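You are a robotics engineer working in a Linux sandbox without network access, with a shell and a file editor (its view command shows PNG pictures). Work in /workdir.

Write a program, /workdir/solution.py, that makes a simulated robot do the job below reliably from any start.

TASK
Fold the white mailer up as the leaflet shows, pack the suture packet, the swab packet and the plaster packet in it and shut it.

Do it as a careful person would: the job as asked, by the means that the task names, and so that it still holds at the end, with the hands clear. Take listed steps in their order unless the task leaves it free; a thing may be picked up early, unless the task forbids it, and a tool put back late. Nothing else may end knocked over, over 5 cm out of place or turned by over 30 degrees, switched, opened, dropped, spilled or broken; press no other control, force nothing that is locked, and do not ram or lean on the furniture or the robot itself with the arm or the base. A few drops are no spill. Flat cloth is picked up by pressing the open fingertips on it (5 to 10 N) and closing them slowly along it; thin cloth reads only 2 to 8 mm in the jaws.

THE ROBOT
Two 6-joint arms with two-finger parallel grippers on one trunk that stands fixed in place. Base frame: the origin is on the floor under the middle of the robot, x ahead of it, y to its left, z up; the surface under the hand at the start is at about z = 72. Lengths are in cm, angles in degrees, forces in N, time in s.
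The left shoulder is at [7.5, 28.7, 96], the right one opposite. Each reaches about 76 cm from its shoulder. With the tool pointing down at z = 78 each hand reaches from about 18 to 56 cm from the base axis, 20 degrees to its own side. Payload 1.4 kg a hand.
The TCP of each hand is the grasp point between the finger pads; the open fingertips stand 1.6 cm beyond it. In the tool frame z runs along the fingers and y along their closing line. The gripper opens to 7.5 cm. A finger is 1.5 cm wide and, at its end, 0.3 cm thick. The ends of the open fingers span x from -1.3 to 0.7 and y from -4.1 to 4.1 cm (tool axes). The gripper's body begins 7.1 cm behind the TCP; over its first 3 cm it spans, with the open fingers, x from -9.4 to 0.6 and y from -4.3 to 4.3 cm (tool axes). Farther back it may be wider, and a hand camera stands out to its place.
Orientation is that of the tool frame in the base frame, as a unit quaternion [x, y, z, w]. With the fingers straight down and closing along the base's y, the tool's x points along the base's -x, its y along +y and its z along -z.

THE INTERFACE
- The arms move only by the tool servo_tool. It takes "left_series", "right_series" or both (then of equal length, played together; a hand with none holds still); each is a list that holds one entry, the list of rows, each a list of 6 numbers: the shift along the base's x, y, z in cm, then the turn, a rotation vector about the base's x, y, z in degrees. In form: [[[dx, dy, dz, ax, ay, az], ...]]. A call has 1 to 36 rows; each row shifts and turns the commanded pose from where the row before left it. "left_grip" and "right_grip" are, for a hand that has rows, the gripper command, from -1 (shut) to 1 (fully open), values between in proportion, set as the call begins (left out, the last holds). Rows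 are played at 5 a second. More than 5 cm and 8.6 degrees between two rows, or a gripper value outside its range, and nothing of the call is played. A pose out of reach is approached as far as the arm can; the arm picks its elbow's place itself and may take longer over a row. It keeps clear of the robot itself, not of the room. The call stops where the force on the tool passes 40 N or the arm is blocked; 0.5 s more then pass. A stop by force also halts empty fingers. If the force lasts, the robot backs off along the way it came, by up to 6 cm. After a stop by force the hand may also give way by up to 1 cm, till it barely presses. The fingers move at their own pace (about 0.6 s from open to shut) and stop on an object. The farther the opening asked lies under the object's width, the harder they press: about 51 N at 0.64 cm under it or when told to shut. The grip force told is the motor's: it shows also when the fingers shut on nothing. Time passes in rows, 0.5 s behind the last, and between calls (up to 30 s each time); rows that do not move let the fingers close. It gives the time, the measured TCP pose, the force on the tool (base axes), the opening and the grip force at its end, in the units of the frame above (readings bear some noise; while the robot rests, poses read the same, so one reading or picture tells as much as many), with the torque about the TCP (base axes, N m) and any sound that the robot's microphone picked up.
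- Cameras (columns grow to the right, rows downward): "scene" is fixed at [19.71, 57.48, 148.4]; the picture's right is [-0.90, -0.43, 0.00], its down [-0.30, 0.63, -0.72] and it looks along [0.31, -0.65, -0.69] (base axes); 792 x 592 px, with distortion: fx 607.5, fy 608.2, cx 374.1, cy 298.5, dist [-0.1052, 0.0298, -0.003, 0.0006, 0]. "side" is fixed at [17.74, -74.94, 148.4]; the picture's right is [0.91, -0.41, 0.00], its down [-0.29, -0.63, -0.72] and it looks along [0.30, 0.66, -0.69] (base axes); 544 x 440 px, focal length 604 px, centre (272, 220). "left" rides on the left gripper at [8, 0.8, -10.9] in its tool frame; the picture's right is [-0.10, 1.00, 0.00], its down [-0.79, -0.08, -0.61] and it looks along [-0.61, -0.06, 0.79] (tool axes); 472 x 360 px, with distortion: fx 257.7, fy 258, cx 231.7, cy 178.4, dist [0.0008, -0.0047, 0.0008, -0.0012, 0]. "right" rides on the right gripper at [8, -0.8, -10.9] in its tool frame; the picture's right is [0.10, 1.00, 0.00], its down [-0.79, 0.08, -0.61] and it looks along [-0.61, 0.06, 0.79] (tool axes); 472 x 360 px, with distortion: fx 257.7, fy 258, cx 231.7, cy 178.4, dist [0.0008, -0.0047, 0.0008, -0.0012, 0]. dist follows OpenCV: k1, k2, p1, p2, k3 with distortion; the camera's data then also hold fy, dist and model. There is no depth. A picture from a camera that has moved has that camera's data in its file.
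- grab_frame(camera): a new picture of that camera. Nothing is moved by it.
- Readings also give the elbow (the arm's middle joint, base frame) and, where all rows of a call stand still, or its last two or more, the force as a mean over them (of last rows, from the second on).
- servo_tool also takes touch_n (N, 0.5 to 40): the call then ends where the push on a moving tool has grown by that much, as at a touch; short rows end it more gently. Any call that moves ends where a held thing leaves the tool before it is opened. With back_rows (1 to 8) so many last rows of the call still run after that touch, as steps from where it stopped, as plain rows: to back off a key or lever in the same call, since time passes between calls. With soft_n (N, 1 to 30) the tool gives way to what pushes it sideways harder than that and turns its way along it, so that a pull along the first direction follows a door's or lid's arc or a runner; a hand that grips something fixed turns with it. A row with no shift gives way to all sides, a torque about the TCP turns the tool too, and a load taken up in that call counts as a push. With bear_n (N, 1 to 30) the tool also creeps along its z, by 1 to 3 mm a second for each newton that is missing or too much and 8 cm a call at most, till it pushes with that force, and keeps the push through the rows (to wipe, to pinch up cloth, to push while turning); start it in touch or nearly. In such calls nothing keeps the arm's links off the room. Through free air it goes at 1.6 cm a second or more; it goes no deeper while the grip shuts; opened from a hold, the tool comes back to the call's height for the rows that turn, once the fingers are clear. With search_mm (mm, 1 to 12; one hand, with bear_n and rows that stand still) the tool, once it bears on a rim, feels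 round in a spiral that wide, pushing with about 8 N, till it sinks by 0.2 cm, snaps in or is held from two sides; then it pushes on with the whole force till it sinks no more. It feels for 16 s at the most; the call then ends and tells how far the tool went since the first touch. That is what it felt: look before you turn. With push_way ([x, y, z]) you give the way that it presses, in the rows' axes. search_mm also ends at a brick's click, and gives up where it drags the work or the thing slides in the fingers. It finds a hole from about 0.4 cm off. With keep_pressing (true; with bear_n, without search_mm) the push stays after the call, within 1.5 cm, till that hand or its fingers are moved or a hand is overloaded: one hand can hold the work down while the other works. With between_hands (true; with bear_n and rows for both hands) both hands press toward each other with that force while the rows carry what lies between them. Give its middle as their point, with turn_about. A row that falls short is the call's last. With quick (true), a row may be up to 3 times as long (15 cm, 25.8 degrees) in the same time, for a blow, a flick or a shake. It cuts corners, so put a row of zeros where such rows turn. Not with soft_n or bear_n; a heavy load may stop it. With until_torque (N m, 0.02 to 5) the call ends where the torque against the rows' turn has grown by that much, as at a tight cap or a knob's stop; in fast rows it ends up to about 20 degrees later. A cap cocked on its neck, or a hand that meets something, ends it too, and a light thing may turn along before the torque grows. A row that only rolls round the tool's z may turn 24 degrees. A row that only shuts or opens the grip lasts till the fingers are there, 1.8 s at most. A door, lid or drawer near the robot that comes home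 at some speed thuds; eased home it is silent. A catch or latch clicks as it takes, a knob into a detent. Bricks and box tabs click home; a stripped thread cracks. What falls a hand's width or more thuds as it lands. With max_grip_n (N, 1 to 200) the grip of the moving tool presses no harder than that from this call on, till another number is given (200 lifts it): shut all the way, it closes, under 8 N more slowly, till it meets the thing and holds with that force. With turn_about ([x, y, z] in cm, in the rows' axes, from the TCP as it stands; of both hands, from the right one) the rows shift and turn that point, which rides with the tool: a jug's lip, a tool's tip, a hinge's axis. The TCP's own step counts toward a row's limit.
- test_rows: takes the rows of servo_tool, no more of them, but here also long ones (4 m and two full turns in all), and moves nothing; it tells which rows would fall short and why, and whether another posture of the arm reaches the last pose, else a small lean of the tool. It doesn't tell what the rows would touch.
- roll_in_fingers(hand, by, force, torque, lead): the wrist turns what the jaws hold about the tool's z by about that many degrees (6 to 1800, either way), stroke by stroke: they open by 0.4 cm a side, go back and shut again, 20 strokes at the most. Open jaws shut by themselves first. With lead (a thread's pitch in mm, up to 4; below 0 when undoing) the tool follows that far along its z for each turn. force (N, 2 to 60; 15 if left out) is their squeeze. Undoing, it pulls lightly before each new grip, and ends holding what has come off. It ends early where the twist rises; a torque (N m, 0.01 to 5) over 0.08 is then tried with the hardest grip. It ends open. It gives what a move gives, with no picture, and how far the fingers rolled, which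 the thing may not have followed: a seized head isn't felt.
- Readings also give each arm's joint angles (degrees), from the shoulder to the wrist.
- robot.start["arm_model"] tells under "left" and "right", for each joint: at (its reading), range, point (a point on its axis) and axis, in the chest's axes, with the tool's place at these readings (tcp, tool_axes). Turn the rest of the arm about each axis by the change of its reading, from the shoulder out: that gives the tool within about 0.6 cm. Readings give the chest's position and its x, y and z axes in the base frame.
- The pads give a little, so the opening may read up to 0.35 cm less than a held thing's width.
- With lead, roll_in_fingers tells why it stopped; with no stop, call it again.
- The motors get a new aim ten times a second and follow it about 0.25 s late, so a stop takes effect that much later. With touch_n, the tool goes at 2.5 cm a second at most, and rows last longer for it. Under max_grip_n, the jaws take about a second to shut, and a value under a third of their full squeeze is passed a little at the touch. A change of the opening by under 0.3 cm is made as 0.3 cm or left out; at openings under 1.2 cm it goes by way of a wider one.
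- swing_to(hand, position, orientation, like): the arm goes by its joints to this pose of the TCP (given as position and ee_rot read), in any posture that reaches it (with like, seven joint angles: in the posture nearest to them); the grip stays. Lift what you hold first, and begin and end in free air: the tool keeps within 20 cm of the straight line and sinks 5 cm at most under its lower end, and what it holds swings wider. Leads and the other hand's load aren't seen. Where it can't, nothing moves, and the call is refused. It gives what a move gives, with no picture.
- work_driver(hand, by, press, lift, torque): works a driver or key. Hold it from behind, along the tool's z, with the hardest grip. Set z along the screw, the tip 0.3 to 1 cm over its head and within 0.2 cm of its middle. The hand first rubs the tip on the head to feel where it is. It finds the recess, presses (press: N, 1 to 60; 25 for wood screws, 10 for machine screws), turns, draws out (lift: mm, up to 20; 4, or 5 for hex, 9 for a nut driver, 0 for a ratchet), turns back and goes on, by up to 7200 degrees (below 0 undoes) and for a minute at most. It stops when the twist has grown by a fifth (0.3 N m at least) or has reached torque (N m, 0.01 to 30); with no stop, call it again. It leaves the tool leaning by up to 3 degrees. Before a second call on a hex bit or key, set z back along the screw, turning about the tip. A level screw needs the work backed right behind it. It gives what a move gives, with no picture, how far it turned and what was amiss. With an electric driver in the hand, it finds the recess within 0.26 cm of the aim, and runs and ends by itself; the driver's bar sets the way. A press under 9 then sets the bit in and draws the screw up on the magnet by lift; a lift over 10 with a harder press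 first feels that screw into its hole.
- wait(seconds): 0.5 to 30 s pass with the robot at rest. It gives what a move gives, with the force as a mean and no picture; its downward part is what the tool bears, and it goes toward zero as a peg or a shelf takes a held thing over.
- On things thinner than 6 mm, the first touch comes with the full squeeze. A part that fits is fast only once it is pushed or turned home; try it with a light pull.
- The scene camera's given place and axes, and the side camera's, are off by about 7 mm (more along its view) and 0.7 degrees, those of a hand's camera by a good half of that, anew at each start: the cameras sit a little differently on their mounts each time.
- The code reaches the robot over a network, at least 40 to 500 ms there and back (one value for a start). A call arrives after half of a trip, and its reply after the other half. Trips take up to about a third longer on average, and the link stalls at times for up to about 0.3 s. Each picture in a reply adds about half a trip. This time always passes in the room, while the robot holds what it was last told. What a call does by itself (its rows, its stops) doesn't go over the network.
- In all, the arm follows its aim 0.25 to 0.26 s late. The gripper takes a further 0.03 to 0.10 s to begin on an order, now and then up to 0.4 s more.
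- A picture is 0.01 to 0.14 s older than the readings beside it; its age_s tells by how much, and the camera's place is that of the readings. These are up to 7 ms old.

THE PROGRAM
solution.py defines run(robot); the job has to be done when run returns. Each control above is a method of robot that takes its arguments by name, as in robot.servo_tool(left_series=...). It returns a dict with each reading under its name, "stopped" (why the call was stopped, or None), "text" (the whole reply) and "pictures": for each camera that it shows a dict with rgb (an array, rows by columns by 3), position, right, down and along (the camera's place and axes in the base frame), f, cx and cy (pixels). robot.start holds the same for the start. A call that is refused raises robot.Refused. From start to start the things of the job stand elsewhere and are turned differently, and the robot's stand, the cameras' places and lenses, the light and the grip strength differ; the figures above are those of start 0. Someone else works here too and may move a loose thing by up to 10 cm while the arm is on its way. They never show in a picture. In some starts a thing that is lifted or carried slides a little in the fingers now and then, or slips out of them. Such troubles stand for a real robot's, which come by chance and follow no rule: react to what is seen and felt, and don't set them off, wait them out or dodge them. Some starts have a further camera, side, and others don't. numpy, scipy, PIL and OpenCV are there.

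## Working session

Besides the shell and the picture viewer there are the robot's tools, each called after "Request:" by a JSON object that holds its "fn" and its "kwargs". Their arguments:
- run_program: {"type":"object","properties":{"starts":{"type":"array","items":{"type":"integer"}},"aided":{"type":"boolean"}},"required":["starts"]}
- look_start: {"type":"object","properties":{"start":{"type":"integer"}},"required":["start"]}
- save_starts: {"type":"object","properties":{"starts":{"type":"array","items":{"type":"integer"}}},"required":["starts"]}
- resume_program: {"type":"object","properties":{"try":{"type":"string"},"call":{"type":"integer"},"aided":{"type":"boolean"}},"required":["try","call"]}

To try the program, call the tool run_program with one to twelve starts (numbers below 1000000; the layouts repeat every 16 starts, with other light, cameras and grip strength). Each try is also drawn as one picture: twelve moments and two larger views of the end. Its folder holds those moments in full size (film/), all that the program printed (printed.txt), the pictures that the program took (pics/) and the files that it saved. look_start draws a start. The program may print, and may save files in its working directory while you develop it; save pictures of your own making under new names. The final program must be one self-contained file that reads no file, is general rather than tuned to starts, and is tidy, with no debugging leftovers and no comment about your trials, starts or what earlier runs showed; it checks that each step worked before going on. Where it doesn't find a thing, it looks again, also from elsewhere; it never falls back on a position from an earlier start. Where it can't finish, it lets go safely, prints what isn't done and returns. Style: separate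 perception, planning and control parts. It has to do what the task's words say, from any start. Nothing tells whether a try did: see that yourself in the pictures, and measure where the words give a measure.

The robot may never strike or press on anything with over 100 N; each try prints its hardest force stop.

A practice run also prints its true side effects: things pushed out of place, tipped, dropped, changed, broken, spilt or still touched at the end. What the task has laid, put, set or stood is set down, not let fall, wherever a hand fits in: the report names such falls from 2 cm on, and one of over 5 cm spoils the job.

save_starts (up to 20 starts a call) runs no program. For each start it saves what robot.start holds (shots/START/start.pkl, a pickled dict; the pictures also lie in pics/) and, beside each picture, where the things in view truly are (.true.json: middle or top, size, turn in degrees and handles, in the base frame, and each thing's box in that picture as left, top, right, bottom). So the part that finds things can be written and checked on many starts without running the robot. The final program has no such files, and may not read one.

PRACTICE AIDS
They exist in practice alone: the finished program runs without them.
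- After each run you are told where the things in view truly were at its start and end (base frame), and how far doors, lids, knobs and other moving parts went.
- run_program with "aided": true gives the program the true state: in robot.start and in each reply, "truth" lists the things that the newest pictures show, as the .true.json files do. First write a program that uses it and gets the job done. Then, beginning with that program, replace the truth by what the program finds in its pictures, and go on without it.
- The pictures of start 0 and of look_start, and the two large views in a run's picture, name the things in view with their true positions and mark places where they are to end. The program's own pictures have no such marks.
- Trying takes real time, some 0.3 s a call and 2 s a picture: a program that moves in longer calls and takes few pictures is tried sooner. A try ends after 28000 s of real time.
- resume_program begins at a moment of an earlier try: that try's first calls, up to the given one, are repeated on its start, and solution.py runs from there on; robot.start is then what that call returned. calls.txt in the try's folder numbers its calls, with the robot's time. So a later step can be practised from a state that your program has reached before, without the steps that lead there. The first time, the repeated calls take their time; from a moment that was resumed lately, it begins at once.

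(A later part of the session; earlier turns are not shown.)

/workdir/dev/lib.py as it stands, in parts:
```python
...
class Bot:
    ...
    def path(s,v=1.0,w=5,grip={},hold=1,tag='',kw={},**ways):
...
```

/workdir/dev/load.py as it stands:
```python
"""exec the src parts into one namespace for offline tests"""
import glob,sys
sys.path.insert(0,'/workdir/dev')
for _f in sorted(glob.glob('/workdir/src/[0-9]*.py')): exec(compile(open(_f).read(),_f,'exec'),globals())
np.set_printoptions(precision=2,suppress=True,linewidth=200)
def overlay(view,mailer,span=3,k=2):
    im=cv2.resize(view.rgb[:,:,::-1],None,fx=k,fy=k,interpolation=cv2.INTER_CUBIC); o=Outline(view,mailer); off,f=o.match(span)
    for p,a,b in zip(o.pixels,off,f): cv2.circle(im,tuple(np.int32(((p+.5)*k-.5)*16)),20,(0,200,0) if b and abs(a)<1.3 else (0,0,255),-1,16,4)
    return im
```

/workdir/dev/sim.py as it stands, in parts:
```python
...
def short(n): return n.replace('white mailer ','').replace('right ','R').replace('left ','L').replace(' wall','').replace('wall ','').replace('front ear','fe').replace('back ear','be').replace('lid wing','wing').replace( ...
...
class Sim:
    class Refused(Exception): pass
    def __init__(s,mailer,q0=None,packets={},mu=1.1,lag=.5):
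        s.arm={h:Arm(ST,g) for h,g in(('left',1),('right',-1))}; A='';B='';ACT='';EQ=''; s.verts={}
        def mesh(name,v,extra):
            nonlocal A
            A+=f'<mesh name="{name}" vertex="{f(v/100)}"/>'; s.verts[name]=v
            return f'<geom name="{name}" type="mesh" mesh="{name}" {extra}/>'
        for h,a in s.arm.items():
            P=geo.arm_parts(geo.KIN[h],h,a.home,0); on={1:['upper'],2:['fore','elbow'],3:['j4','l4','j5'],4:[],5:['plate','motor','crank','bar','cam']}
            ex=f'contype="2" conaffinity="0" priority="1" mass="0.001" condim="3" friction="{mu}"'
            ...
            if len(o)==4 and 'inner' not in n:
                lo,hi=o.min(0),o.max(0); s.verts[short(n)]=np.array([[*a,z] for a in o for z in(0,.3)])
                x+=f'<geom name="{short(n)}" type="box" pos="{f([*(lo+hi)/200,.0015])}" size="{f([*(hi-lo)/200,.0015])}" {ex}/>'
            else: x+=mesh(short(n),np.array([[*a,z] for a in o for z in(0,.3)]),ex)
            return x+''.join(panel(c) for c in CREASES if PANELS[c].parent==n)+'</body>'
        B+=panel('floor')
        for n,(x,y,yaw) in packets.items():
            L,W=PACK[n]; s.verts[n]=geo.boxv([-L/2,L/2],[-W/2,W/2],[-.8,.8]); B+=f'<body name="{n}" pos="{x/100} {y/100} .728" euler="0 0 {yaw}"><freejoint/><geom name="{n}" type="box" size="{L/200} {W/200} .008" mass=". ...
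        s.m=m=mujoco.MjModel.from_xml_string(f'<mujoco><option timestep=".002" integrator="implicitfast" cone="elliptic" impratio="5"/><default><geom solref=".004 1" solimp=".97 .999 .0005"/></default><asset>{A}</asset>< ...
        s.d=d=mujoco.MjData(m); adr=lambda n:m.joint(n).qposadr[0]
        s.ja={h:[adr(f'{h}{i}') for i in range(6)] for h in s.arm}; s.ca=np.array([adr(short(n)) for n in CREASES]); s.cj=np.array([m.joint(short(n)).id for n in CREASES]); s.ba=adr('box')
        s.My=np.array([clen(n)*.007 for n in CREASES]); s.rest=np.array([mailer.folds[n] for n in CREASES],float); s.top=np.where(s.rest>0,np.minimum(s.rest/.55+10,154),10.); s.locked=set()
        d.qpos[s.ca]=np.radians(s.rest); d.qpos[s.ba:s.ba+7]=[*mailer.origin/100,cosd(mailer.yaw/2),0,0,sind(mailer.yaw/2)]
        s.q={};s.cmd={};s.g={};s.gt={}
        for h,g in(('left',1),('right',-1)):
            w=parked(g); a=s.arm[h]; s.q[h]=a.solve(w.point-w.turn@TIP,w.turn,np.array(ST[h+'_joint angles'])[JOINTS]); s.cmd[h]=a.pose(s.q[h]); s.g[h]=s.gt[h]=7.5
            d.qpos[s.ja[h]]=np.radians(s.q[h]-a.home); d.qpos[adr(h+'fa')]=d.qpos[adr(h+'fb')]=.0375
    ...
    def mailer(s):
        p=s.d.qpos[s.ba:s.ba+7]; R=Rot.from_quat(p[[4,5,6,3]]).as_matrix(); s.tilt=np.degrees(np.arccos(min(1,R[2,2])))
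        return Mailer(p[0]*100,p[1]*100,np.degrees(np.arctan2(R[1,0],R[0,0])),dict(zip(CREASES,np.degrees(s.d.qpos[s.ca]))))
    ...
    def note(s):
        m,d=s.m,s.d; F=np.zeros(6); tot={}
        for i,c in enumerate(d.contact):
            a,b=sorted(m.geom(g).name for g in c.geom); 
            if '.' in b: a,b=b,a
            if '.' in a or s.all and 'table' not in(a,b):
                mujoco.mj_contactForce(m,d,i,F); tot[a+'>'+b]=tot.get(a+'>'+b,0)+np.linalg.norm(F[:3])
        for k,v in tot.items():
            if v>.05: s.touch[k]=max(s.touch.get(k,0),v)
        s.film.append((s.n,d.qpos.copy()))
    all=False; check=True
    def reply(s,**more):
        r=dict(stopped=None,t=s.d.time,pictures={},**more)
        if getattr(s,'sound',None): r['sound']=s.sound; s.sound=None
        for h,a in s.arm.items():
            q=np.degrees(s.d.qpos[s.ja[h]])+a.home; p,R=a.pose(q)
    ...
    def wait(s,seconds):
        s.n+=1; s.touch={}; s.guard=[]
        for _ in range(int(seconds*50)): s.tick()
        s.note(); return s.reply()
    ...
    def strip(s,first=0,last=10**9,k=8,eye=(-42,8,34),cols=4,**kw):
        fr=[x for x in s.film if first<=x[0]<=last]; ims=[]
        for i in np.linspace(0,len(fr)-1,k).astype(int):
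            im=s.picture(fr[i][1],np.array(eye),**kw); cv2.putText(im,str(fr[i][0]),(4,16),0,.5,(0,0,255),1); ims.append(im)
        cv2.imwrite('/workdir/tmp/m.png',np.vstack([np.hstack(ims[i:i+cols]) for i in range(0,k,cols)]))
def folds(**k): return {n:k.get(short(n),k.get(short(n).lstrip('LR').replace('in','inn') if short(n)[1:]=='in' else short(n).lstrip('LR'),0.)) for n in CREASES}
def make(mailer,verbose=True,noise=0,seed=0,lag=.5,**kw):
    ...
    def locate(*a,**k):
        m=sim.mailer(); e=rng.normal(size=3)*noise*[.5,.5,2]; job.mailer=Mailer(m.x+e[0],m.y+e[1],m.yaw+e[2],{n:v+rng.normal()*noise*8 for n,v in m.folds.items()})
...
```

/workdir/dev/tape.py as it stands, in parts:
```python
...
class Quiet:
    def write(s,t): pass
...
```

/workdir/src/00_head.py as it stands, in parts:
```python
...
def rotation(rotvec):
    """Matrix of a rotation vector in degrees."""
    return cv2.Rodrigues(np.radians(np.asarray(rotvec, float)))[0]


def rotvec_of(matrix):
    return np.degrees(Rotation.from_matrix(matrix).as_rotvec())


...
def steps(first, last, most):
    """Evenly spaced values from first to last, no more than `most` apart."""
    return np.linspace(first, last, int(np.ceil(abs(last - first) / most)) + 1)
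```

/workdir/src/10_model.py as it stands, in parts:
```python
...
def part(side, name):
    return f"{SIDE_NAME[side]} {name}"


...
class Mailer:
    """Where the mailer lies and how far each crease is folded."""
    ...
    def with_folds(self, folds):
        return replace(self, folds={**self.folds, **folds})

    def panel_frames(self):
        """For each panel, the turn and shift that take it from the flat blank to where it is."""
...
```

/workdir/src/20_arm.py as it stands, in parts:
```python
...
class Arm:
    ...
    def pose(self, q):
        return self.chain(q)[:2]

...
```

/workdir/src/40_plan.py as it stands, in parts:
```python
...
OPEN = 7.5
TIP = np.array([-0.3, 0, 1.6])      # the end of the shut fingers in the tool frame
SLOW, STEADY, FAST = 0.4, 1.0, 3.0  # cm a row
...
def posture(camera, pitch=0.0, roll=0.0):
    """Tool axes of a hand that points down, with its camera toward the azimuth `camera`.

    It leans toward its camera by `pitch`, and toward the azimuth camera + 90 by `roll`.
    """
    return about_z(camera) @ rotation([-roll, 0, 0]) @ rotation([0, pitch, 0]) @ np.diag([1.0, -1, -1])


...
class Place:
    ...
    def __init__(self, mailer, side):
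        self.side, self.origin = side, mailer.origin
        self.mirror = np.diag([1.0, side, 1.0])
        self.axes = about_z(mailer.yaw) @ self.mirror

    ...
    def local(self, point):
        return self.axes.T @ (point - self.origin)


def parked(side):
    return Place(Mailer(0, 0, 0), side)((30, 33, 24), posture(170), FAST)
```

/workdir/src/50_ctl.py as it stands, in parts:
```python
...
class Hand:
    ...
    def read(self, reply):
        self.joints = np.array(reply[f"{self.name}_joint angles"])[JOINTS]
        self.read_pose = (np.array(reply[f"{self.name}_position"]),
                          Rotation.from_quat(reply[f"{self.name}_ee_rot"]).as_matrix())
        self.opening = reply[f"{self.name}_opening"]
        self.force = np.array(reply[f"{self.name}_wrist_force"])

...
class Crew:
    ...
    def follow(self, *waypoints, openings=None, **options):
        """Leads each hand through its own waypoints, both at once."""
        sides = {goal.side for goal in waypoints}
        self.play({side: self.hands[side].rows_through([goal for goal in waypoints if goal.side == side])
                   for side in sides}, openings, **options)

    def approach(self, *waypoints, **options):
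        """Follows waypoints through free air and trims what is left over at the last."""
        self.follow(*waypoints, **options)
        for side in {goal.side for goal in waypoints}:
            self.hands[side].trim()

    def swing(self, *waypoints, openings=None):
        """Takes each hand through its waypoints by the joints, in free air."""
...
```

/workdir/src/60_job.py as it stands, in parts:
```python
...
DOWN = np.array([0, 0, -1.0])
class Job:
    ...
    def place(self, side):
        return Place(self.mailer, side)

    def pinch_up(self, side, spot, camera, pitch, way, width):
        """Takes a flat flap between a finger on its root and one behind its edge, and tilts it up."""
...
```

View /workdir/tmp/m.png

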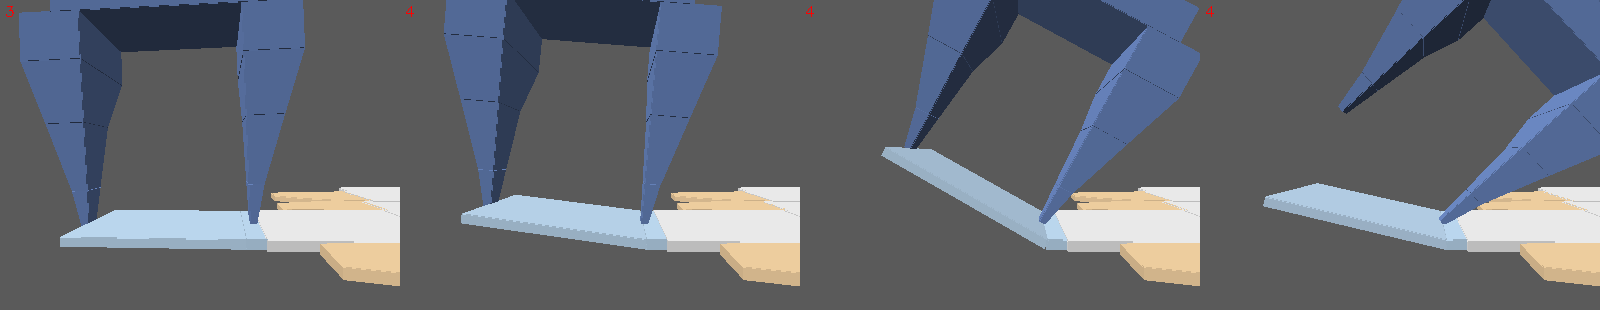

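```bash
cd /workdir && python3 - <<'E'
import re
p='src/40_plan.py'; s=open(p).read()
s=s.replace('''        self.side, self.origin = side, mailer.origin
''','''        self.mailer, self.side, self.origin = mailer, side, mailer.origin
''')
s=s.replace('''        return self.axes.T @ (point - self.origin)
''','''        return self.axes.T @ (point - self.origin)

    def behind(self, name, spot, gap, folds):
        """The point `gap` off a panel's outer face, at a spot of the flat blank, if it were folded so."""
        turn, shift = self.mailer.with_folds(folds).panel_frames()[name]
        return self.local(turn @ self.mirror @ [*spot, -gap] + shift)

    def sweep(self, name, keys, pace=STEADY, folds=None):
        """Waypoints behind a panel as it folds, through keys (fold, u, v, gap, camera, pitch, roll)."""
        between = [first + share * (np.array(last) - first) for first, last in zip(np.array(keys), keys[1:])
                   for share in steps(0, 1, 8 / max(abs(last[0] - first[0]), 8))[1:]]
        return [self(self.behind(name, key[1:3], key[3], {**(folds or {}), name: key[0]}), posture(*key[4:]), pace)
                for key in [keys[0], *between]]
''')
open(p,'w').write(s)
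E
cat >> src/60_job.py <<'E'
    def pin(self, side, spot, pitch=40, opening=OPEN, force=12):
        crew, at, turn = self.crew, self.place(side), posture(90, pitch)
        corner, point = TIP + [0.55, 0, 0], np.array([*spot, CARD])
        crew.swing(at(point + [0, 5, 12], turn, at=corner), openings={side: opening})
        crew.approach(at(point + [0, 0, 1.5], turn, at=corner))
        crew.follow(at(point, turn, SLOW, at=corner), at(point, turn, push=force * DOWN, at=corner))

    def back_wall(self, side):
        crew, at = self.crew, self.place(side)
        now = self.mailer.folds["back wall"]
        way = at.sweep("back wall", [(now, 17.6, 16.5, 2.5, 180, 15, -55), (now, 17.6, 11.7, 2.5, 180, 15, -55),
                                     (now + 10, 17.6, 11.7, 1.0, 180, 15, -55), (90, 17.6, 11.7, 0.6, 180, 0, -55),
                                     (154, 17.6, 11.7, 0.2, 180, 0, -45)])
        crew.swing(at((14, 20, 12), posture(180, 15, -55)), openings={side: 0})
        crew.follow(*way)
        crew.wait(10)
        crew.follow(*at.sweep("back wall", [(154, 17.6, 11.7, 0.2, 180, 0, -45), (80, 17.6, 11.7, 1.0, 180, 0, -55),
                                            (80, 17.6, 19, 1.0, 180, 0, -55)], 2))

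    def front_wall(self, side):
        crew, at = self.crew, self.place(side)
        now = self.mailer.folds["front wall"]
        way = at.sweep("front wall", [(now, -14, 4, 1.0, 90, 30, 45), (now, -10.4, 4, 1.2, 90, 30, 45),
                                     (90, -10.4, 4, 0.3, 90, 30, 30), (154, -10.4, 4, 0.1, 90, 30, 15)])
        crew.swing(at((-12, 16, 12), posture(90, 30, 30)), at((-14, 4, 7), posture(90, 30, 45)), openings={side: 0})
        crew.follow(*way)
        crew.wait(10)
        crew.follow(*at.sweep("front wall", [(154, -10.4, 4, 0.1, 90, 30, 15), (80, -10.4, 4, 1, 90, 30, 30),
                                             (80, -15, 4, 1, 90, 30, 30)], 2))
E
sed -i 's/mu=1.1,lag/mu=1.3,lag/; s/impratio="5"/impratio="20"/' dev/sim.py
cat > tmp/s1.py <<'E'
import sys; sys.path.insert(0,'/workdir/dev')
from sim import *
sim,job=make(Mailer(37,0,0,folds(front=23,back=23,inn=23)))
try:
    job.pin(-1,(0,15.4)); job.back_wall(1); job.locate(); job.front_wall(1)
except Trouble as e: print(e)
sim.strip(4)
E
python3 tmp/s1.py
```

```text
1 t5 box 37.3 -0.0 0.0 TILT18 | back=18 |  
3 t10 box 37.0 0.0 -0.1 |  | r.fb0>Rout:8.4 r.fa0>Rout:6.4 
4 t13 box 37.0 0.0 -0.0 |  | r.fa0>Rout:8.1 r.fb0>Rout:8.6 
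5 t21 box 37.0 0.0 0.2 TILT4 | back=83 lid=4 Lwing=8 Rout=4 | r.fa0>Rout:8.4 r.fb0>Rout:10.0 l.fb1>Lwing:2.8 l.fb0>Lwing:1.4 
6 t25 box 36.4 0.2 2.1 | back=36 lid=-1 Lwing=21 Rout=-0 | l.fb0>Lwing:2.5 r.fa0>Rout:15.5 r.fb2>Rwing:1.1 r.fb3>Rwing:1.1 r.fb0>Rout:9.5 
7 t35 box 36.4 0.2 2.1 |  | r.fa0>Rout:8.4 r.fb0>Rout:7.6 
8 t38 box 36.4 0.2 2.1 |  | r.fa0>Rout:8.4 r.fb0>Rout:7.6 
9 t46 box 36.4 0.2 2.1 |  | r.fa0>Rout:8.3 r.fb0>Rout:7.6 GUARD 0.0 plate beam 
10 t47 box 36.4 0.2 2.1 |  | r.fa0>Rout:8.3 r.fb0>Rout:7.6 GUARD 0.0 fa2 beam 
11 t53 box 36.7 0.2 1.2 | front=147 Lfe=-3 Rfe=-3 | r.fa0>Rout:8.3 r.fb0>Rout:10.5 l.fa1>front:2.7 l.fa0>front:7.1 l.fb0>front:1.7 GUARD 0.0 j5 beam 
12 t63 box 36.8 0.2 0.9 |  | l.fa0>front:5.7 r.fa0>Rout:8.4 r.fb0>Rout:7.5 
13 t67 box 36.8 0.2 0.8 | front=81 Lfe=-0 Rfe=-0 | l.fa0>front:5.6 r.fa0>Rout:8.5 r.fb0>Rout:7.5 
```

```bash
cd /workdir && python3 - <<'E'
p='src/40_plan.py'; s=open(p).read()
i=s.index('    def sweep'); j=s.index('def parked')
s=s[:i]+'''    def sweep(self, name, keys, pace=STEADY):
        """Waypoints behind a panel as it folds, through keys (fold, u, v, gap, posture)."""
        way = []
        for (*first, first_turn), (*last, last_turn) in zip(keys, keys[1:]):
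            for share in steps(0, 1, 8 / max(abs(last[0] - first[0]), 8))[bool(way):]:
                fold, u, v, gap = first + share * (np.array(last) - first)
                turn = rotation(share * rotvec_of(last_turn @ first_turn.T)) @ first_turn
                way.append(self(self.behind(name, (u, v), gap, {name: fold}), turn, pace))
        return way


'''+s[j:]
open(p,'w').write(s)
p='src/60_job.py'; s=open(p).read()
s=s[:s.index('    def back_wall')]+'''    def back_wall(self, side):
        crew, at, name = self.crew, self.place(side), "back wall"
        now, low, upright = self.mailer.folds[name], posture(180, 25, -50), posture(150, 0, -35)
        crew.swing(at((18, 17, 14), low), openings={side: 0})
        crew.follow(*at.sweep(name, [(now, 23.3, 15, 2.5, low), (now, 23.3, 6.3, 2.5, low),
                                     (now + 10, 23.3, 6.3, 1.2, low), (90, 23.3, 6.3, 0.6, posture(180, 10, -45)),
                                     (130, 22.3, 6.3, 0.3, upright), (156, 21.5, 6.3, 0.2, upright)]))
        crew.wait(10)
        crew.follow(*at.sweep(name, [(156, 21.5, 6.3, 0.2, upright), (130, 22.3, 6.3, 0.3, upright),
                                     (80, 23.3, 6.3, 1, posture(180, 10, -45)),
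                                     (80, 23.3, 17, 1, posture(180, 10, -45))], 2))

    def front_wall(self, side):
        crew, at, name = self.crew, self.place(side), "front wall"
        now, low, high = self.mailer.folds[name], posture(90, 25, 30), posture(90, 25, 5)
        crew.swing(at((-12, 16, 12), high), openings={side: 0})
        crew.follow(at((-13.3, 5, 5), high, FAST),
                    *at.sweep(name, [(now, -12.3, 5, 1.6, low), (now, -10.7, 5, 1.6, low), (60, -10.3, 5, 0.9, low),
                                     (100, -10.3, 5, 0.3, low), (156, -10.3, 5, 0.2, high)]))
        crew.wait(10)
        crew.follow(*at.sweep(name, [(156, -10.3, 5, 0.2, high), (110, -10.3, 5, 0.5, low), (75, -10.3, 5, 1, low),
                                     (75, -15, 5, 1, high)], 2))

    def front_ear(self, side):
        crew, at, name = self.crew, self.place(side), part(side, "front ear")
        now, first, last = self.mailer.folds[name], posture(90, 40, 20), posture(90, 35, -5)
        crew.follow(at((-9, 14, 11), first, FAST))
        crew.follow(*at.sweep(name, [(now, -7.4, 13.2, 2, first), (now + 10, -7.4, 13.2, 0.4, first),
                                     (90, -7.4, 13.2, 0.5, posture(90, 45, 5)), (156, -7.4, 13.2, 0.2, last)], 0.8))
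        crew.wait(10)
        crew.follow(*at.sweep(name, [(156, -7.4, 13.2, 0.2, last), (110, -7.4, 13.2, 0.5, posture(90, 40, 10)),
                                     (75, -7.4, 13.2, 1, posture(90, 40, 10))], 1.5), at((-2, 19, 10), posture(90, 40, 10)))

    def back_ear(self, side):
        crew, at, name = self.crew, self.place(side), part(side, "back ear")
        now, first, last = self.mailer.folds[name], posture(180, 10, -55), posture(90, 40, 20)
        crew.follow(at((4, 21, 10), first, FAST), at((8, 18, 5), first, FAST))
        crew.follow(*at.sweep(name, [(now, 7.6, 13, 2, first), (now + 10, 7.6, 13, 0.6, first), (55, 7.6, 13, 0.5, first),
                                     (105, 7.4, 13.2, 0.5, last), (156, 7.4, 13.2, 0.2, last)], 0.8))
        crew.wait(10)
        crew.follow(*at.sweep(name, [(156, 7.4, 13.2, 0.2, last), (75, 7.4, 13.2, 1, last)], 1.5), at((0, 19, 10), last))
'''
open(p,'w').write(s)
E
cat > tmp/s1.py <<'E'
import sys; sys.path.insert(0,'/workdir/dev')
from sim import *
sim,job=make(Mailer(37,0,0,folds(front=23,inn=23)))
try:
    job.pin(-1,(0,15.4)); job.pinch_up(1,(4.3,10.8),90,30,1,7.1); job.locate(); job.back_wall(1)
except Trouble as e: print(e)
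sim.strip(4)
sim,job=make(Mailer(42,0,0,folds(front=23,back=83,inn=23)))
try:
    job.pin(-1,(0,15.4)); job.front_wall(1); job.locate(); job.front_ear(1); job.locate(); job.back_ear(1)
except Trouble as e: print(e)
E
python3 tmp/s1.py
```

```text
3 t10 box 37.0 0.0 0.0 |  | r.fb0>Rout:8.4 r.fa0>Rout:6.4 
4 t14 box 37.0 0.0 0.0 |  | r.fa0>Rout:8.2 r.fb0>Rout:8.6 
5 t16 box 37.0 0.0 0.0 |  | r.fa0>Rout:8.4 r.fb0>Rout:7.9 l.fa0>table:22.4 
6 t18 box 37.1 0.0 -0.3 |  | l.fa0>table:8.5 l.fb0>Lout:16.0 r.fa0>Rout:5.7 r.fb0>Rout:9.6 l.fa0>Lbe:5.3 
7 t22 box 37.1 0.0 -0.3 | back=13 Lbe=7 | l.fa0>Lbe:8.8 l.fb0>Lout:16.2 r.fa0>Rout:8.2 r.fb0>Rout:9.5 
8 t23 box 37.1 0.0 -0.3 |  | l.fb0>Lout:15.9 r.fa0>Rout:8.3 r.fb0>Rout:7.8 
9 t25 box 36.8 0.1 0.7 |  | l.fb0>Lout:4.3 r.fa0>Rout:10.6 r.fb0>Rout:9.4 
10 t31 box 36.8 0.1 0.7 |  | r.fa0>Rout:9.2 r.fb0>Rout:7.2 
11 t39 box 36.9 0.1 0.5 TILT6 | back=34 lid=5 Rout=5 | r.fa0>Rout:8.8 r.fb0>Rout:9.8 l.fb1>lid:2.1 
12 t46 box 34.2 0.7 9.8 | back=86 lid=57 Rout=-0 Rin=17 | l.fb1>lid:3.6 r.fa0>Rout:20.1 r.fb0>Rout:9.2 l.fb0>lid:4.5 l.fa0>Lwing:0.8 r.fb2>Rwing:4.6 r.fb3>Rwing:5.9 l.fa0>lid:3.1 r.fb0>Rtop:4.5 r.fb0>Rin:11.4 l.fb0>tuck:7.5 l.fa0>tuck:2.7 
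13 t48 box 34.2 0.7 9.8 | back=97 lid=80 | l.fa0>lid:1.9 r.fa0>Rout:7.0 r.fb0>Rin:7.7 
14 t58 box 34.2 0.7 9.8 |  | l.fa0>lid:1.0 r.fa0>Rout:7.5 r.fb0>Rin:7.2 
15 t64 box 34.2 0.6 9.7 | back=72 lid=51 Rin=19 Rwing=3 | l.fa0>lid:1.0 r.fa0>Rout:7.7 r.fb0>Rin:7.9 l.fa0>tuck:1.1 r.fb2>Rwing:1.1 
1 t5 box 42.0 -0.0 0.0 | back=81 |  
3 t10 box 42.0 0.0 0.0 |  | r.fb0>Rout:8.8 r.fa0>Rout:6.1 
4 t14 box 42.0 0.0 0.0 |  | r.fa0>Rout:7.9 r.fb0>Rout:8.9 
5 t21 box 42.6 0.2 -2.1 | front=145 | r.fa0>Rout:8.1 r.fb0>Rout:11.6 l.fa1>front:5.9 l.fa0>front:5.0 
6 t31 box 42.6 0.2 -2.2 |  | l.fa0>front:3.6 r.fa0>Rout:8.0 r.fb0>Rout:7.5 
7 t35 box 42.6 0.2 -2.2 | front=80 | l.fa0>front:3.6 r.fa0>Rout:8.3 r.fb0>Rout:7.5 
8 t37 box 42.6 0.2 -2.2 |  | r.fa0>Rout:8.3 r.fb0>Rout:7.2 
9 t44 box 42.7 0.1 -2.3 | Lfe=152 | r.fa0>Rout:8.6 r.fb0>Rout:7.2 l.fa0>Lfe:1.3 l.fa1>Lfe:0.6 l.fb0>Lfe:1.3 l.fb1>Lfe:2.7 
10 t45 box 42.7 0.1 -2.3 |  | l.fb0>Lfe:1.3 r.fa0>Rout:8.5 r.fb0>Rout:7.1 
11 t55 box 42.6 0.1 -2.2 |  | l.fb0>Lfe:0.9 r.fa0>Rout:8.6 r.fb0>Rout:7.0 
12 t60 box 42.6 0.1 -2.2 | Lfe=85 | l.fb0>Lfe:0.9 r.fa0>Rout:8.6 r.fb0>Rout:7.0 l.fb1>Lfe:1.0 
13 t65 box 42.6 0.1 -2.2 |  | r.fa0>Rout:8.6 r.fb0>Rout:7.0 
14 t72 box 42.5 0.1 -1.9 TILT3 | Lbe=55 Lwing=42 Rout=3 | r.fa0>Rout:9.1 r.fb0>Rout:7.8 l.fb1>Lbe:5.8 r.fb2>Rwing:0.6 r.fb3>Rwing:0.6 l.fb0>Lbe:7.0 l.fb2>Lwing:6.2 l.fb3>Lwing:0.3 
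15 t78 box 42.5 0.1 -1.8 | back=84 lid=3 Lbe=156 Lwing=140 | l.fb2>Lwing:2.0 l.fb3>Lwing:2.0 l.fb0>Lbe:2.3 r.fa0>Rout:10.3 r.fb0>Rout:10.2 r.fb2>Rwing:1.9 r.fb3>Rwing:1.9 l.fb1>Lbe:1.8 l.fa2>Lwing:1.3 l.fa3>Lwing:1.3 l.fa0>Lbe:4.6 l.plate>Lwing:6.4 
16 t88 box 42.8 0.0 -2.7 TILT2 | Lbe=153 Lwing=137 | l.plate>Lwing:1.9 l.fa2>Lwing:0.2 l.fa3>Lwing:0.2 l.fa0>Lbe:1.7 r.fa0>Rout:7.7 r.fb0>Rout:8.4 
17 t93 box 42.8 0.0 -2.7 | back=81 lid=-0 Lbe=88 Lwing=78 Rout=-0 | l.plate>Lwing:1.9 l.fa2>Lwing:0.8 l.fa3>Lwing:0.8 l.fa0>Lbe:1.7 r.fa0>Rout:7.9 r.fb0>Rout:8.5 r.fb2>Rwing:0.4 r.fb3>Rwing:0.4 
```

```bash
cd /workdir && python3 - <<'E'
p='dev/sim.py'; s=open(p).read()
s=s.replace("""        s.film.append((s.n,d.qpos.copy()))
""","""        s.film.append((s.n,d.qpos.copy()))
        if s.watch and len(s.film)%s.every==0:
            M=s.mailer(); t=' '.join(f'{k}:{v:.1f}' for k,v in tot.items() if v>.05 and k[0] in s.who)
            if t: print('    ',s.n,f'{M.x:.1f} {M.yaw:.1f} T{s.tilt:.0f}',' '.join(f'{short(n)}={v:.0f}' for n,v in M.folds.items() if short(n) in s.watch),t)
    watch=(); every=2; who='l'
""")
open(p,'w').write(s)
p='src/60_job.py'; s=open(p).read()
s=s[:s.index('    def back_ear')]+'''    def back_ear(self, side):
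        crew, at, name = self.crew, self.place(side), part(side, "back ear")
        now = self.mailer.folds[name]
        first, middle, last = posture(180, 10, -55), posture(180, 28, -50), posture(180, 44, -25)
        crew.swing(at((2, 21, 10), first))
        crew.follow(at((8, 18, 5), first, FAST),
                    *at.sweep(name, [(now, 7.6, 13, 2, first), (now + 10, 7.6, 13, 0.6, first), (90, 7.6, 13, 0.5, middle),
                                     (125, 7.6, 13, 0.6, posture(180, 42, -40)), (154, 7.6, 13, 0.6, last)], 0.8))
        crew.wait(10)
        crew.follow(*at.sweep(name, [(154, 7.6, 13, 0.6, last), (125, 7.6, 13, 0.6, posture(180, 42, -40)), (75, 7.6, 13, 1, middle)], 1.5), at((0, 19, 10), middle))
'''
open(p,'w').write(s)
E
cat > tmp/s1.py <<'E'
import sys; sys.path.insert(0,'/workdir/dev')
from sim import *
sim,job=make(Mailer(37,0,0,folds(front=23,back=20)))
sim.watch=('back','lid','Rin')
try:
    job.pin(-1,(0,18.5),38); job.locate(); job.back_wall(1)
except Trouble as e: print(e)
sim.strip(5)
sim,job=make(Mailer(42,0,0,folds(front=83,back=83)))
sim.watch=('back','Lbe','Lwing'); sim.every=3
try:
    job.pin(-1,(0,18.5),38); job.back_ear(1)
except Trouble as e: print(e)
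E
python3 tmp/s1.py | sed 's/r\.f[ab]0>Rin:[0-9.]* *//g'
```

```text
1 t5 box 37.2 -0.0 -0.0 TILT15 | back=16 |  
2 t8 box 37.1 0.0 -0.0 TILT9 |  | 
3 t10 box 37.0 0.0 -0.0 |  | 
4 t13 box 37.0 0.0 0.0 |  | 
     5 37.0 -0.0 T0 back=15 lid=-1 Rin=1 l.fb1>tuck:1.3
     5 37.0 -0.1 T1 back=19 lid=0 Rin=1 l.fb1>tuck:0.9
     5 37.0 -0.1 T2 back=23 lid=1 Rin=1 l.fb1>tuck:0.7
     5 37.0 -0.1 T2 back=27 lid=2 Rin=1 l.fb1>tuck:0.5
     5 37.0 -0.1 T3 back=31 lid=3 Rin=1 l.fb1>tuck:0.9
     5 37.0 -0.0 T4 back=37 lid=5 Rin=1 l.fb1>tuck:0.6
     5 37.0 0.1 T4 back=39 lid=5 Rin=1 l.fb0>tuck:0.7
5 t21 box 37.0 -0.0 0.1 TILT4 | back=39 lid=5 Rout=2 | l.fb1>lid:2.3 l.fb1>tuck:3.2 l.fb0>tuck:0.7 
     6 37.0 0.1 T4 back=42 lid=6 Rin=1 l.fa1>lid:0.3 l.fb1>lid:0.4 l.fb0>tuck:0.1
     6 37.0 0.1 T4 back=46 lid=7 Rin=1 l.fa0>lid:0.4 l.fb0>lid:0.4 l.fb0>tuck:0.1
     6 36.9 0.2 T4 back=51 lid=7 Rin=1 l.fa0>lid:0.2 l.fb0>lid:0.4 l.fb0>tuck:0.6
     6 36.9 0.2 T4 back=56 lid=7 Rin=1 l.fa0>lid:0.4 l.fb0>lid:0.4
     6 36.9 0.3 T4 back=61 lid=7 Rin=1 l.fa0>lid:0.4 l.fb0>lid:0.5
     6 36.9 0.3 T4 back=66 lid=7 Rin=1 l.fa0>lid:0.4 l.fb0>lid:0.5
     6 36.9 0.4 T4 back=71 lid=7 Rin=1 l.fa0>lid:0.9
     6 36.9 0.4 T4 back=76 lid=7 Rin=1 l.fa0>lid:0.9
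     6 36.8 0.5 T4 back=82 lid=7 Rin=2 l.fa0>lid:1.0
     6 36.8 0.5 T4 back=87 lid=7 Rin=1 l.fa0>lid:0.9
     6 36.8 0.6 T4 back=92 lid=7 Rin=2 l.fa0>lid:1.0
     6 36.8 0.6 T4 back=98 lid=6 Rin=1 l.fa0>lid:0.9
     6 36.8 0.7 T4 back=103 lid=6 Rin=1 l.fa0>lid:0.9
     6 36.7 0.8 T3 back=109 lid=6 Rin=1 l.fa0>lid:0.9
     6 36.7 0.8 T3 back=114 lid=6 Rin=1 l.fa0>lid:1.0
     6 36.7 0.9 T3 back=120 lid=6 Rin=1 l.fa0>lid:1.1
     6 36.7 0.9 T2 back=125 lid=6 Rin=1 l.fa0>lid:1.1
     6 36.7 1.0 T0 back=130 lid=7 Rin=1 l.fa0>lid:1.1
6 t29 box 36.7 0.0 1.0 | back=131 Rout=-0 | l.fb0>tuck:0.9 l.fa1>lid:0.4 l.fb1>lid:0.4 l.fa0>lid:1.1 l.fb0>lid:0.7 
     7 36.7 1.0 T0 back=133 lid=7 Rin=1 l.fa0>lid:0.8
     7 36.7 1.0 T0 back=145 lid=10 Rin=1 l.fa0>lid:1.4
     7 36.7 1.0 T0 back=145 lid=17 Rin=1 l.fa0>lid:1.5
7 t31 box 36.7 0.0 1.0 | back=145 lid=17 | l.fa0>lid:1.5 
     8 36.7 1.0 T0 back=145 lid=17 Rin=1 l.fa0>lid:1.4
8 t41 box 36.7 0.0 1.0 |  | l.fa0>lid:1.4 
     9 36.7 1.0 T0 back=144 lid=14 Rin=1 l.fa0>lid:0.9
     9 36.6 1.1 T0 back=114 lid=8 Rin=1 l.fa0>tuck:0.4
     9 36.6 1.1 T0 back=107 lid=7 Rin=1 l.fa0>tuck:0.2 l.fb0>tuck:0.2
     9 36.6 1.1 T0 back=100 lid=6 Rin=1 l.fb0>tuck:0.3
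     9 36.6 1.1 T0 back=93 lid=5 Rin=1 l.fb0>tuck:0.2
     9 36.6 1.1 T0 back=87 lid=5 Rin=1 l.fb1>tuck:0.1
9 t46 box 36.6 0.0 1.1 | back=80 lid=4 | l.fa0>lid:1.1 l.fa0>tuck:0.6 l.fb0>tuck:0.3 l.fb1>tuck:0.2 
1 t5 box 42.0 -0.0 -0.0 | back=81 |  
3 t10 box 42.0 -0.0 0.0 |  | 
4 t13 box 42.0 0.0 0.0 |  | 
     5 42.0 0.0 T0 back=81 Lbe=-0 Lwing=-0 l.fa0>table:9.4
     5 42.0 0.0 T0 back=81 Lbe=-0 Lwing=-0 l.fa0>table:12.0
     5 42.0 0.1 T0 back=81 Lbe=-0 Lwing=-0 l.fa0>Lout:2.8
     5 41.7 0.9 T0 back=81 Lbe=-0 Lwing=-0 l.fa0>Lout:4.6
     5 41.5 1.5 T0 back=81 Lbe=-0 Lwing=0 l.fa0>Lout:6.7 l.fb2>Lwing:0.9
     5 41.4 1.7 T0 back=79 Lbe=-2 Lwing=5 l.fa0>Lout:6.2 l.fb1>Lwing:1.3 l.fb2>Lwing:3.5 l.fb0>Lbe:1.3
     5 41.5 1.5 T2 back=77 Lbe=-2 Lwing=12 l.fa0>Lout:5.1 l.fb1>Lwing:3.8 l.fb2>Lwing:3.6 l.fb0>Lbe:1.9
     5 41.4 1.8 T0 back=75 Lbe=-0 Lwing=1 l.fa0>Lout:11.6
     5 41.3 2.3 T0 back=72 Lbe=-0 Lwing=1 l.fa0>Lout:12.0
5 t21 box 41.3 -0.4 2.2 | back=79 Lbe=3 Rout=-4 Rin=2 | l.fa0>table:21.2 l.fa0>Lout:12.0 l.fb2>Lwing:4.7 l.fb0>Lbe:4.2 l.fb1>Lwing:3.8 l.fa0>Lbe:9.3 
     6 41.3 2.2 T1 back=83 Lbe=2 Lwing=1 l.fa0>Lbe:11.0 l.fa0>Lout:1.9
     6 41.3 2.2 T0 back=80 Lbe=3 Lwing=1 l.fa0>Lbe:13.0 l.fa0>Lout:4.7
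     6 41.3 2.2 T0 back=77 Lbe=3 Lwing=1 l.fa0>Lbe:13.1 l.fa0>Lout:5.1
6 t23 box 41.3 -0.4 2.2 | back=76 Rout=0 | l.fa0>Lbe:15.1 l.fa0>Lout:7.3 l.fb0>back:0.3 
     7 41.3 2.0 T1 back=79 Lbe=4 Lwing=1 l.fa0>Lbe:6.9 l.fa0>Lout:2.1 l.fb0>back:0.1
7 t33 box 41.3 -0.6 2.0 | back=79 Lout=-3 | l.fa0>Lbe:6.9 l.fa0>Lout:2.1 l.fb0>back:0.1 
     8 41.3 1.9 T1 back=80 Lbe=4 Lwing=1 l.fa0>Lbe:1.9 l.fa0>Lout:9.7
     8 41.3 2.0 T0 back=80 Lbe=5 Lwing=1 l.fa0>Lbe:5.3 l.fa0>Lout:3.3
     8 41.3 2.1 T0 back=83 Lbe=10 Lwing=1 l.fa0>Lbe:2.9 l.fa0>Lout:1.3
     8 41.3 2.1 T0 back=81 Lbe=0 Lwing=1 l.fa0>Lout:2.6
8 t39 box 41.3 -0.6 2.2 | back=81 Lbe=0 Lout=0 | l.fa0>Lbe:6.9 l.fa0>Lout:9.7 l.fb0>back:0.1 
```

```bash
cd /workdir && cat > tmp/s1.py <<'E'
import sys; sys.path.insert(0,'/workdir/dev')
from sim import *
sim,job=make(Mailer(42,0,0,folds(front=83,back=83)),verbose=False)
print(job.mailer)
at=job.place(1); print(at.behind('left back ear',(7.6,13),.6,{'left back ear':10}))
job.back_ear(1)
a=sim.arm['left']
for n,q in sim.film[:60:4]:
    qq=np.degrees(q[sim.ja['left']])+a.home; p,R=a.pose(qq); print(n,p+R@TIP-[42,0,72],qq)
E
python3 tmp/s1.py
```

```text
Mailer(x=np.float64(42.000026331947524), y=np.float64(5.4331527984036356e-11), yaw=np.float64(-1.4601479073533697e-07), folds={'front wall': np.float64(82.95951737381039), 'back wall': np.float64(82.91590169861219), 'lid': np.float64(-0.010283872053373878), 'tuck flap': np.float64(0.0025089533430662425), 'left front ear': np.float64(-0.008384041315573233), 'left back ear': np.float64(-0.007529715538444857), 'left outer wall': np.float64(0.000607220763361261), 'left wall top': np.float64(-0.0009125933986154746), 'left inner wall': np.float64(-0.0010267636387505542), 'left lid wing': np.float64(-0.002812236425247919), 'right front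 ear': np.float64(-0.008384036499772464), 'right back ear': np.float64(-0.007529719282991742), 'right outer wall': np.float64(0.0006054865011284226), 'right wall top': np.float64(-0.0008764983562567125), 'right inner wall': np.float64(-0.000883592639582291), 'right lid wing': np.float64(-0.002812234627801638)})
[ 5.71 13.07  2.33]
1 [-10.85  32.06  22.97] [ -4.85   4.08 103.52  72.07  86.63 -14.02]
1 [-3.67 26.4  16.34] [ -6.76  20.01 102.86  55.11  64.17  -8.63]
1 [ 1.06 22.05 11.35] [ -8.58  35.53 102.3   38.44  41.97  -3.46]
1 [ 2.   21.    9.98] [ -9.19  40.79 102.1   32.82  34.49  -1.71]
2 [ 7.81 17.58  4.65] [-3.66 56.08 87.43 24.63 35.32  7.83]
2 [ 7.88 15.11  3.32] [-0.51 57.16 89.55 16.86 36.09 13.12]
2 [ 8.1  15.15  3.32] [-0.72 56.4  92.02 12.46 36.6  18.39]
2 [ 6.89 13.8   3.33] [  1.4   52.63 100.15   2.83  38.06  18.51]
2 [ 4.44 12.65  3.3 ] [  3.81  46.45 115.99 -16.35  42.83  26.96]
2 [ 2.88 11.23  3.25] [  7.63  42.92 127.56 -33.24  50.36  35.25]
2 [2.26 9.87 3.16] [ 12.29  41.34 134.16 -44.23  59.59  40.66]
2 [2.29 9.65 2.98] [ 16.3   39.88 138.07 -49.69  70.12  42.27]
2 [2.34 9.43 2.76] [ 20.85  39.24 140.56 -53.49  81.11  43.11]
3 [2.38 9.14 2.43] [ 24.16  37.55 138.86 -47.56  87.98  40.96]
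3 [3.37 5.89 3.41] [ 29.46  36.89 132.85 -40.76  92.99  39.31]
```

```bash
cd /workdir && cat > tmp/s1.py <<'E'
import sys; sys.path.insert(0,'/workdir/dev')
from sim import *
sim,job=make(Mailer(42,0,0,folds(front=83,back=83)),verbose=False)
job.pin(-1,(0,18.5),38)
at=job.place(1); first=posture(180,10,-55)
for w in at.sweep('left back ear',[(0, 7.6, 13, 2, first), (10, 7.6, 13, 0.6, first), (90, 7.6, 13, 0.5, first)]): print(w.point-[42,0,72],end='')
job.back_ear(1)
a=sim.arm['left']
for n,q in [x for x in sim.film if x[0]>3][8:50:3]:
    qq=np.degrees(q[sim.ja['left']])+a.home; p,R=a.pose(qq); print(n,p+R@TIP-[42,0,72],qq)
E
python3 tmp/s1.py
```

```text
[ 7.8  13.    2.07][ 6.76 13.11  2.2 ][ 5.72 13.07  2.33][ 5.14 13.03  2.4 ][ 4.58 12.92  2.47][ 4.04 12.72  2.54][ 3.54 12.45  2.6 ][ 3.08 12.11  2.66][ 2.67 11.7   2.71][ 2.32 11.25  2.75][ 2.04 10.75  2.78][ 1.83 10.21  2.81][1.7  9.65 2.83]4 [ 1.06 22.05 11.35] [ -8.58  35.53 102.3   38.44  41.97  -3.46]
4 [ 1.99 21.    9.98] [ -9.19  40.79 102.11  32.83  34.49  -1.71]
5 [ 5.33 19.32  7.31] [-6.27 48.89 94.4  28.2  34.66  3.36]
5 [ 7.96 16.97  4.42] [-2.88 56.26 87.85 22.64 35.47  9.15]
5 [ 7.88 15.11  3.32] [-0.51 57.16 89.55 16.86 36.09 13.12]
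5 [ 8.15 15.2   3.31] [-0.87 57.16 90.56 14.35 36.18 18.14]
5 [ 7.8  14.56  3.32] [ 0.24 54.82 95.15  8.39 37.43 18.13]
5 [ 6.24 13.47  3.32] [  1.97  50.88 104.44  -2.2   39.    20.49]
5 [ 5.57 13.33  3.29] [  3.25  46.43 115.44 -17.43  44.42  26.22]
5 [ 5.18 13.28  3.25] [  5.03  43.4  124.34 -30.62  51.47  31.88]
5 [ 5.14 13.23  3.26] [  7.28  41.86 130.88 -41.42  59.48  37.77]
5 [ 5.32 13.12  3.63] [  9.76  40.32 134.63 -47.11  66.87  41.14]
5 [ 5.32 12.76  3.32] [ 13.57  39.79 137.07 -50.98  75.84  41.  ]
5 [ 5.15 12.55  2.93] [ 17.2   39.77 138.72 -53.49  84.23  41.  ]
```

```bash
cd /workdir && sed -i 's/crew.swing(at((2, 21, 10), first))/crew.swing(at((2, 21, 10), first), openings={side: 0})/' src/60_job.py && cat > tmp/s1.py <<'E'
import sys; sys.path.insert(0,'/workdir/dev')
from sim import *
sim,job=make(Mailer(42,0,0,folds(front=83,back=83)))
sim.watch=('back','Lbe','Lwing'); sim.every=3
try:
    job.pin(-1,(0,18.5),38); job.back_ear(1)
except Trouble as e: print(e)
sim.strip(5,7)
E
python3 tmp/s1.py | sed 's/r\.f[ab]0>Rin:[0-9.]* *//g'
```

```text
1 t5 box 42.0 -0.0 -0.0 | back=81 |  
3 t10 box 42.0 -0.0 0.0 |  | 
4 t13 box 42.0 0.0 0.0 |  | 
     5 42.0 0.0 T0 back=89 Lbe=5 Lwing=-0 l.fb1>Lbe:0.4
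     5 42.0 0.1 T1 back=98 Lbe=15 Lwing=0 l.fb1>Lbe:0.9
     5 41.9 0.2 T1 back=89 Lbe=39 Lwing=-0 l.fb0>Lbe:1.1
     5 41.9 0.3 T0 back=86 Lbe=64 Lwing=-0 l.fb0>Lbe:1.0
     5 41.9 0.3 T0 back=85 Lbe=84 Lwing=-0 l.fb0>Lbe:1.0
     5 41.9 0.3 T0 back=85 Lbe=95 Lwing=-0 l.fb0>Lbe:1.0
     5 41.9 0.4 T0 back=86 Lbe=105 Lwing=-0 l.fb0>Lbe:1.0
     5 41.9 0.4 T0 back=87 Lbe=115 Lwing=-0 l.fb0>Lbe:1.2
5 t21 box 41.9 -0.0 0.4 | back=87 Lbe=117 | l.fb1>Lbe:0.9 l.fb0>Lbe:1.2 
     6 41.9 0.4 T0 back=87 Lbe=123 Lwing=-0 l.fb0>Lbe:1.4
     6 41.9 0.4 T0 back=86 Lbe=137 Lwing=-0 l.fb0>Lbe:1.6
     6 41.9 0.4 T0 back=84 Lbe=150 Lwing=-0 l.fb0>Lbe:1.9
6 t23 box 41.9 -0.0 0.4 | back=83 Lbe=150 | l.fb0>Lbe:1.9 
     7 41.9 0.3 T0 back=79 Lbe=147 Lwing=-0 l.fb0>Lbe:1.3
7 t33 box 41.9 -0.0 0.3 | back=79 Lbe=147 | l.fb0>Lbe:1.3 
     8 41.9 0.3 T0 back=80 Lbe=132 Lwing=-0 l.fb0>Lbe:1.4
     8 41.9 0.3 T0 back=82 Lbe=112 Lwing=-0 l.fb0>Lbe:0.6
     8 41.9 0.3 T0 back=81 Lbe=91 Lwing=-0 l.fb0>Lbe:0.1
8 t39 box 41.9 -0.0 0.3 | Lbe=84 | l.fb0>Lbe:1.4 
```

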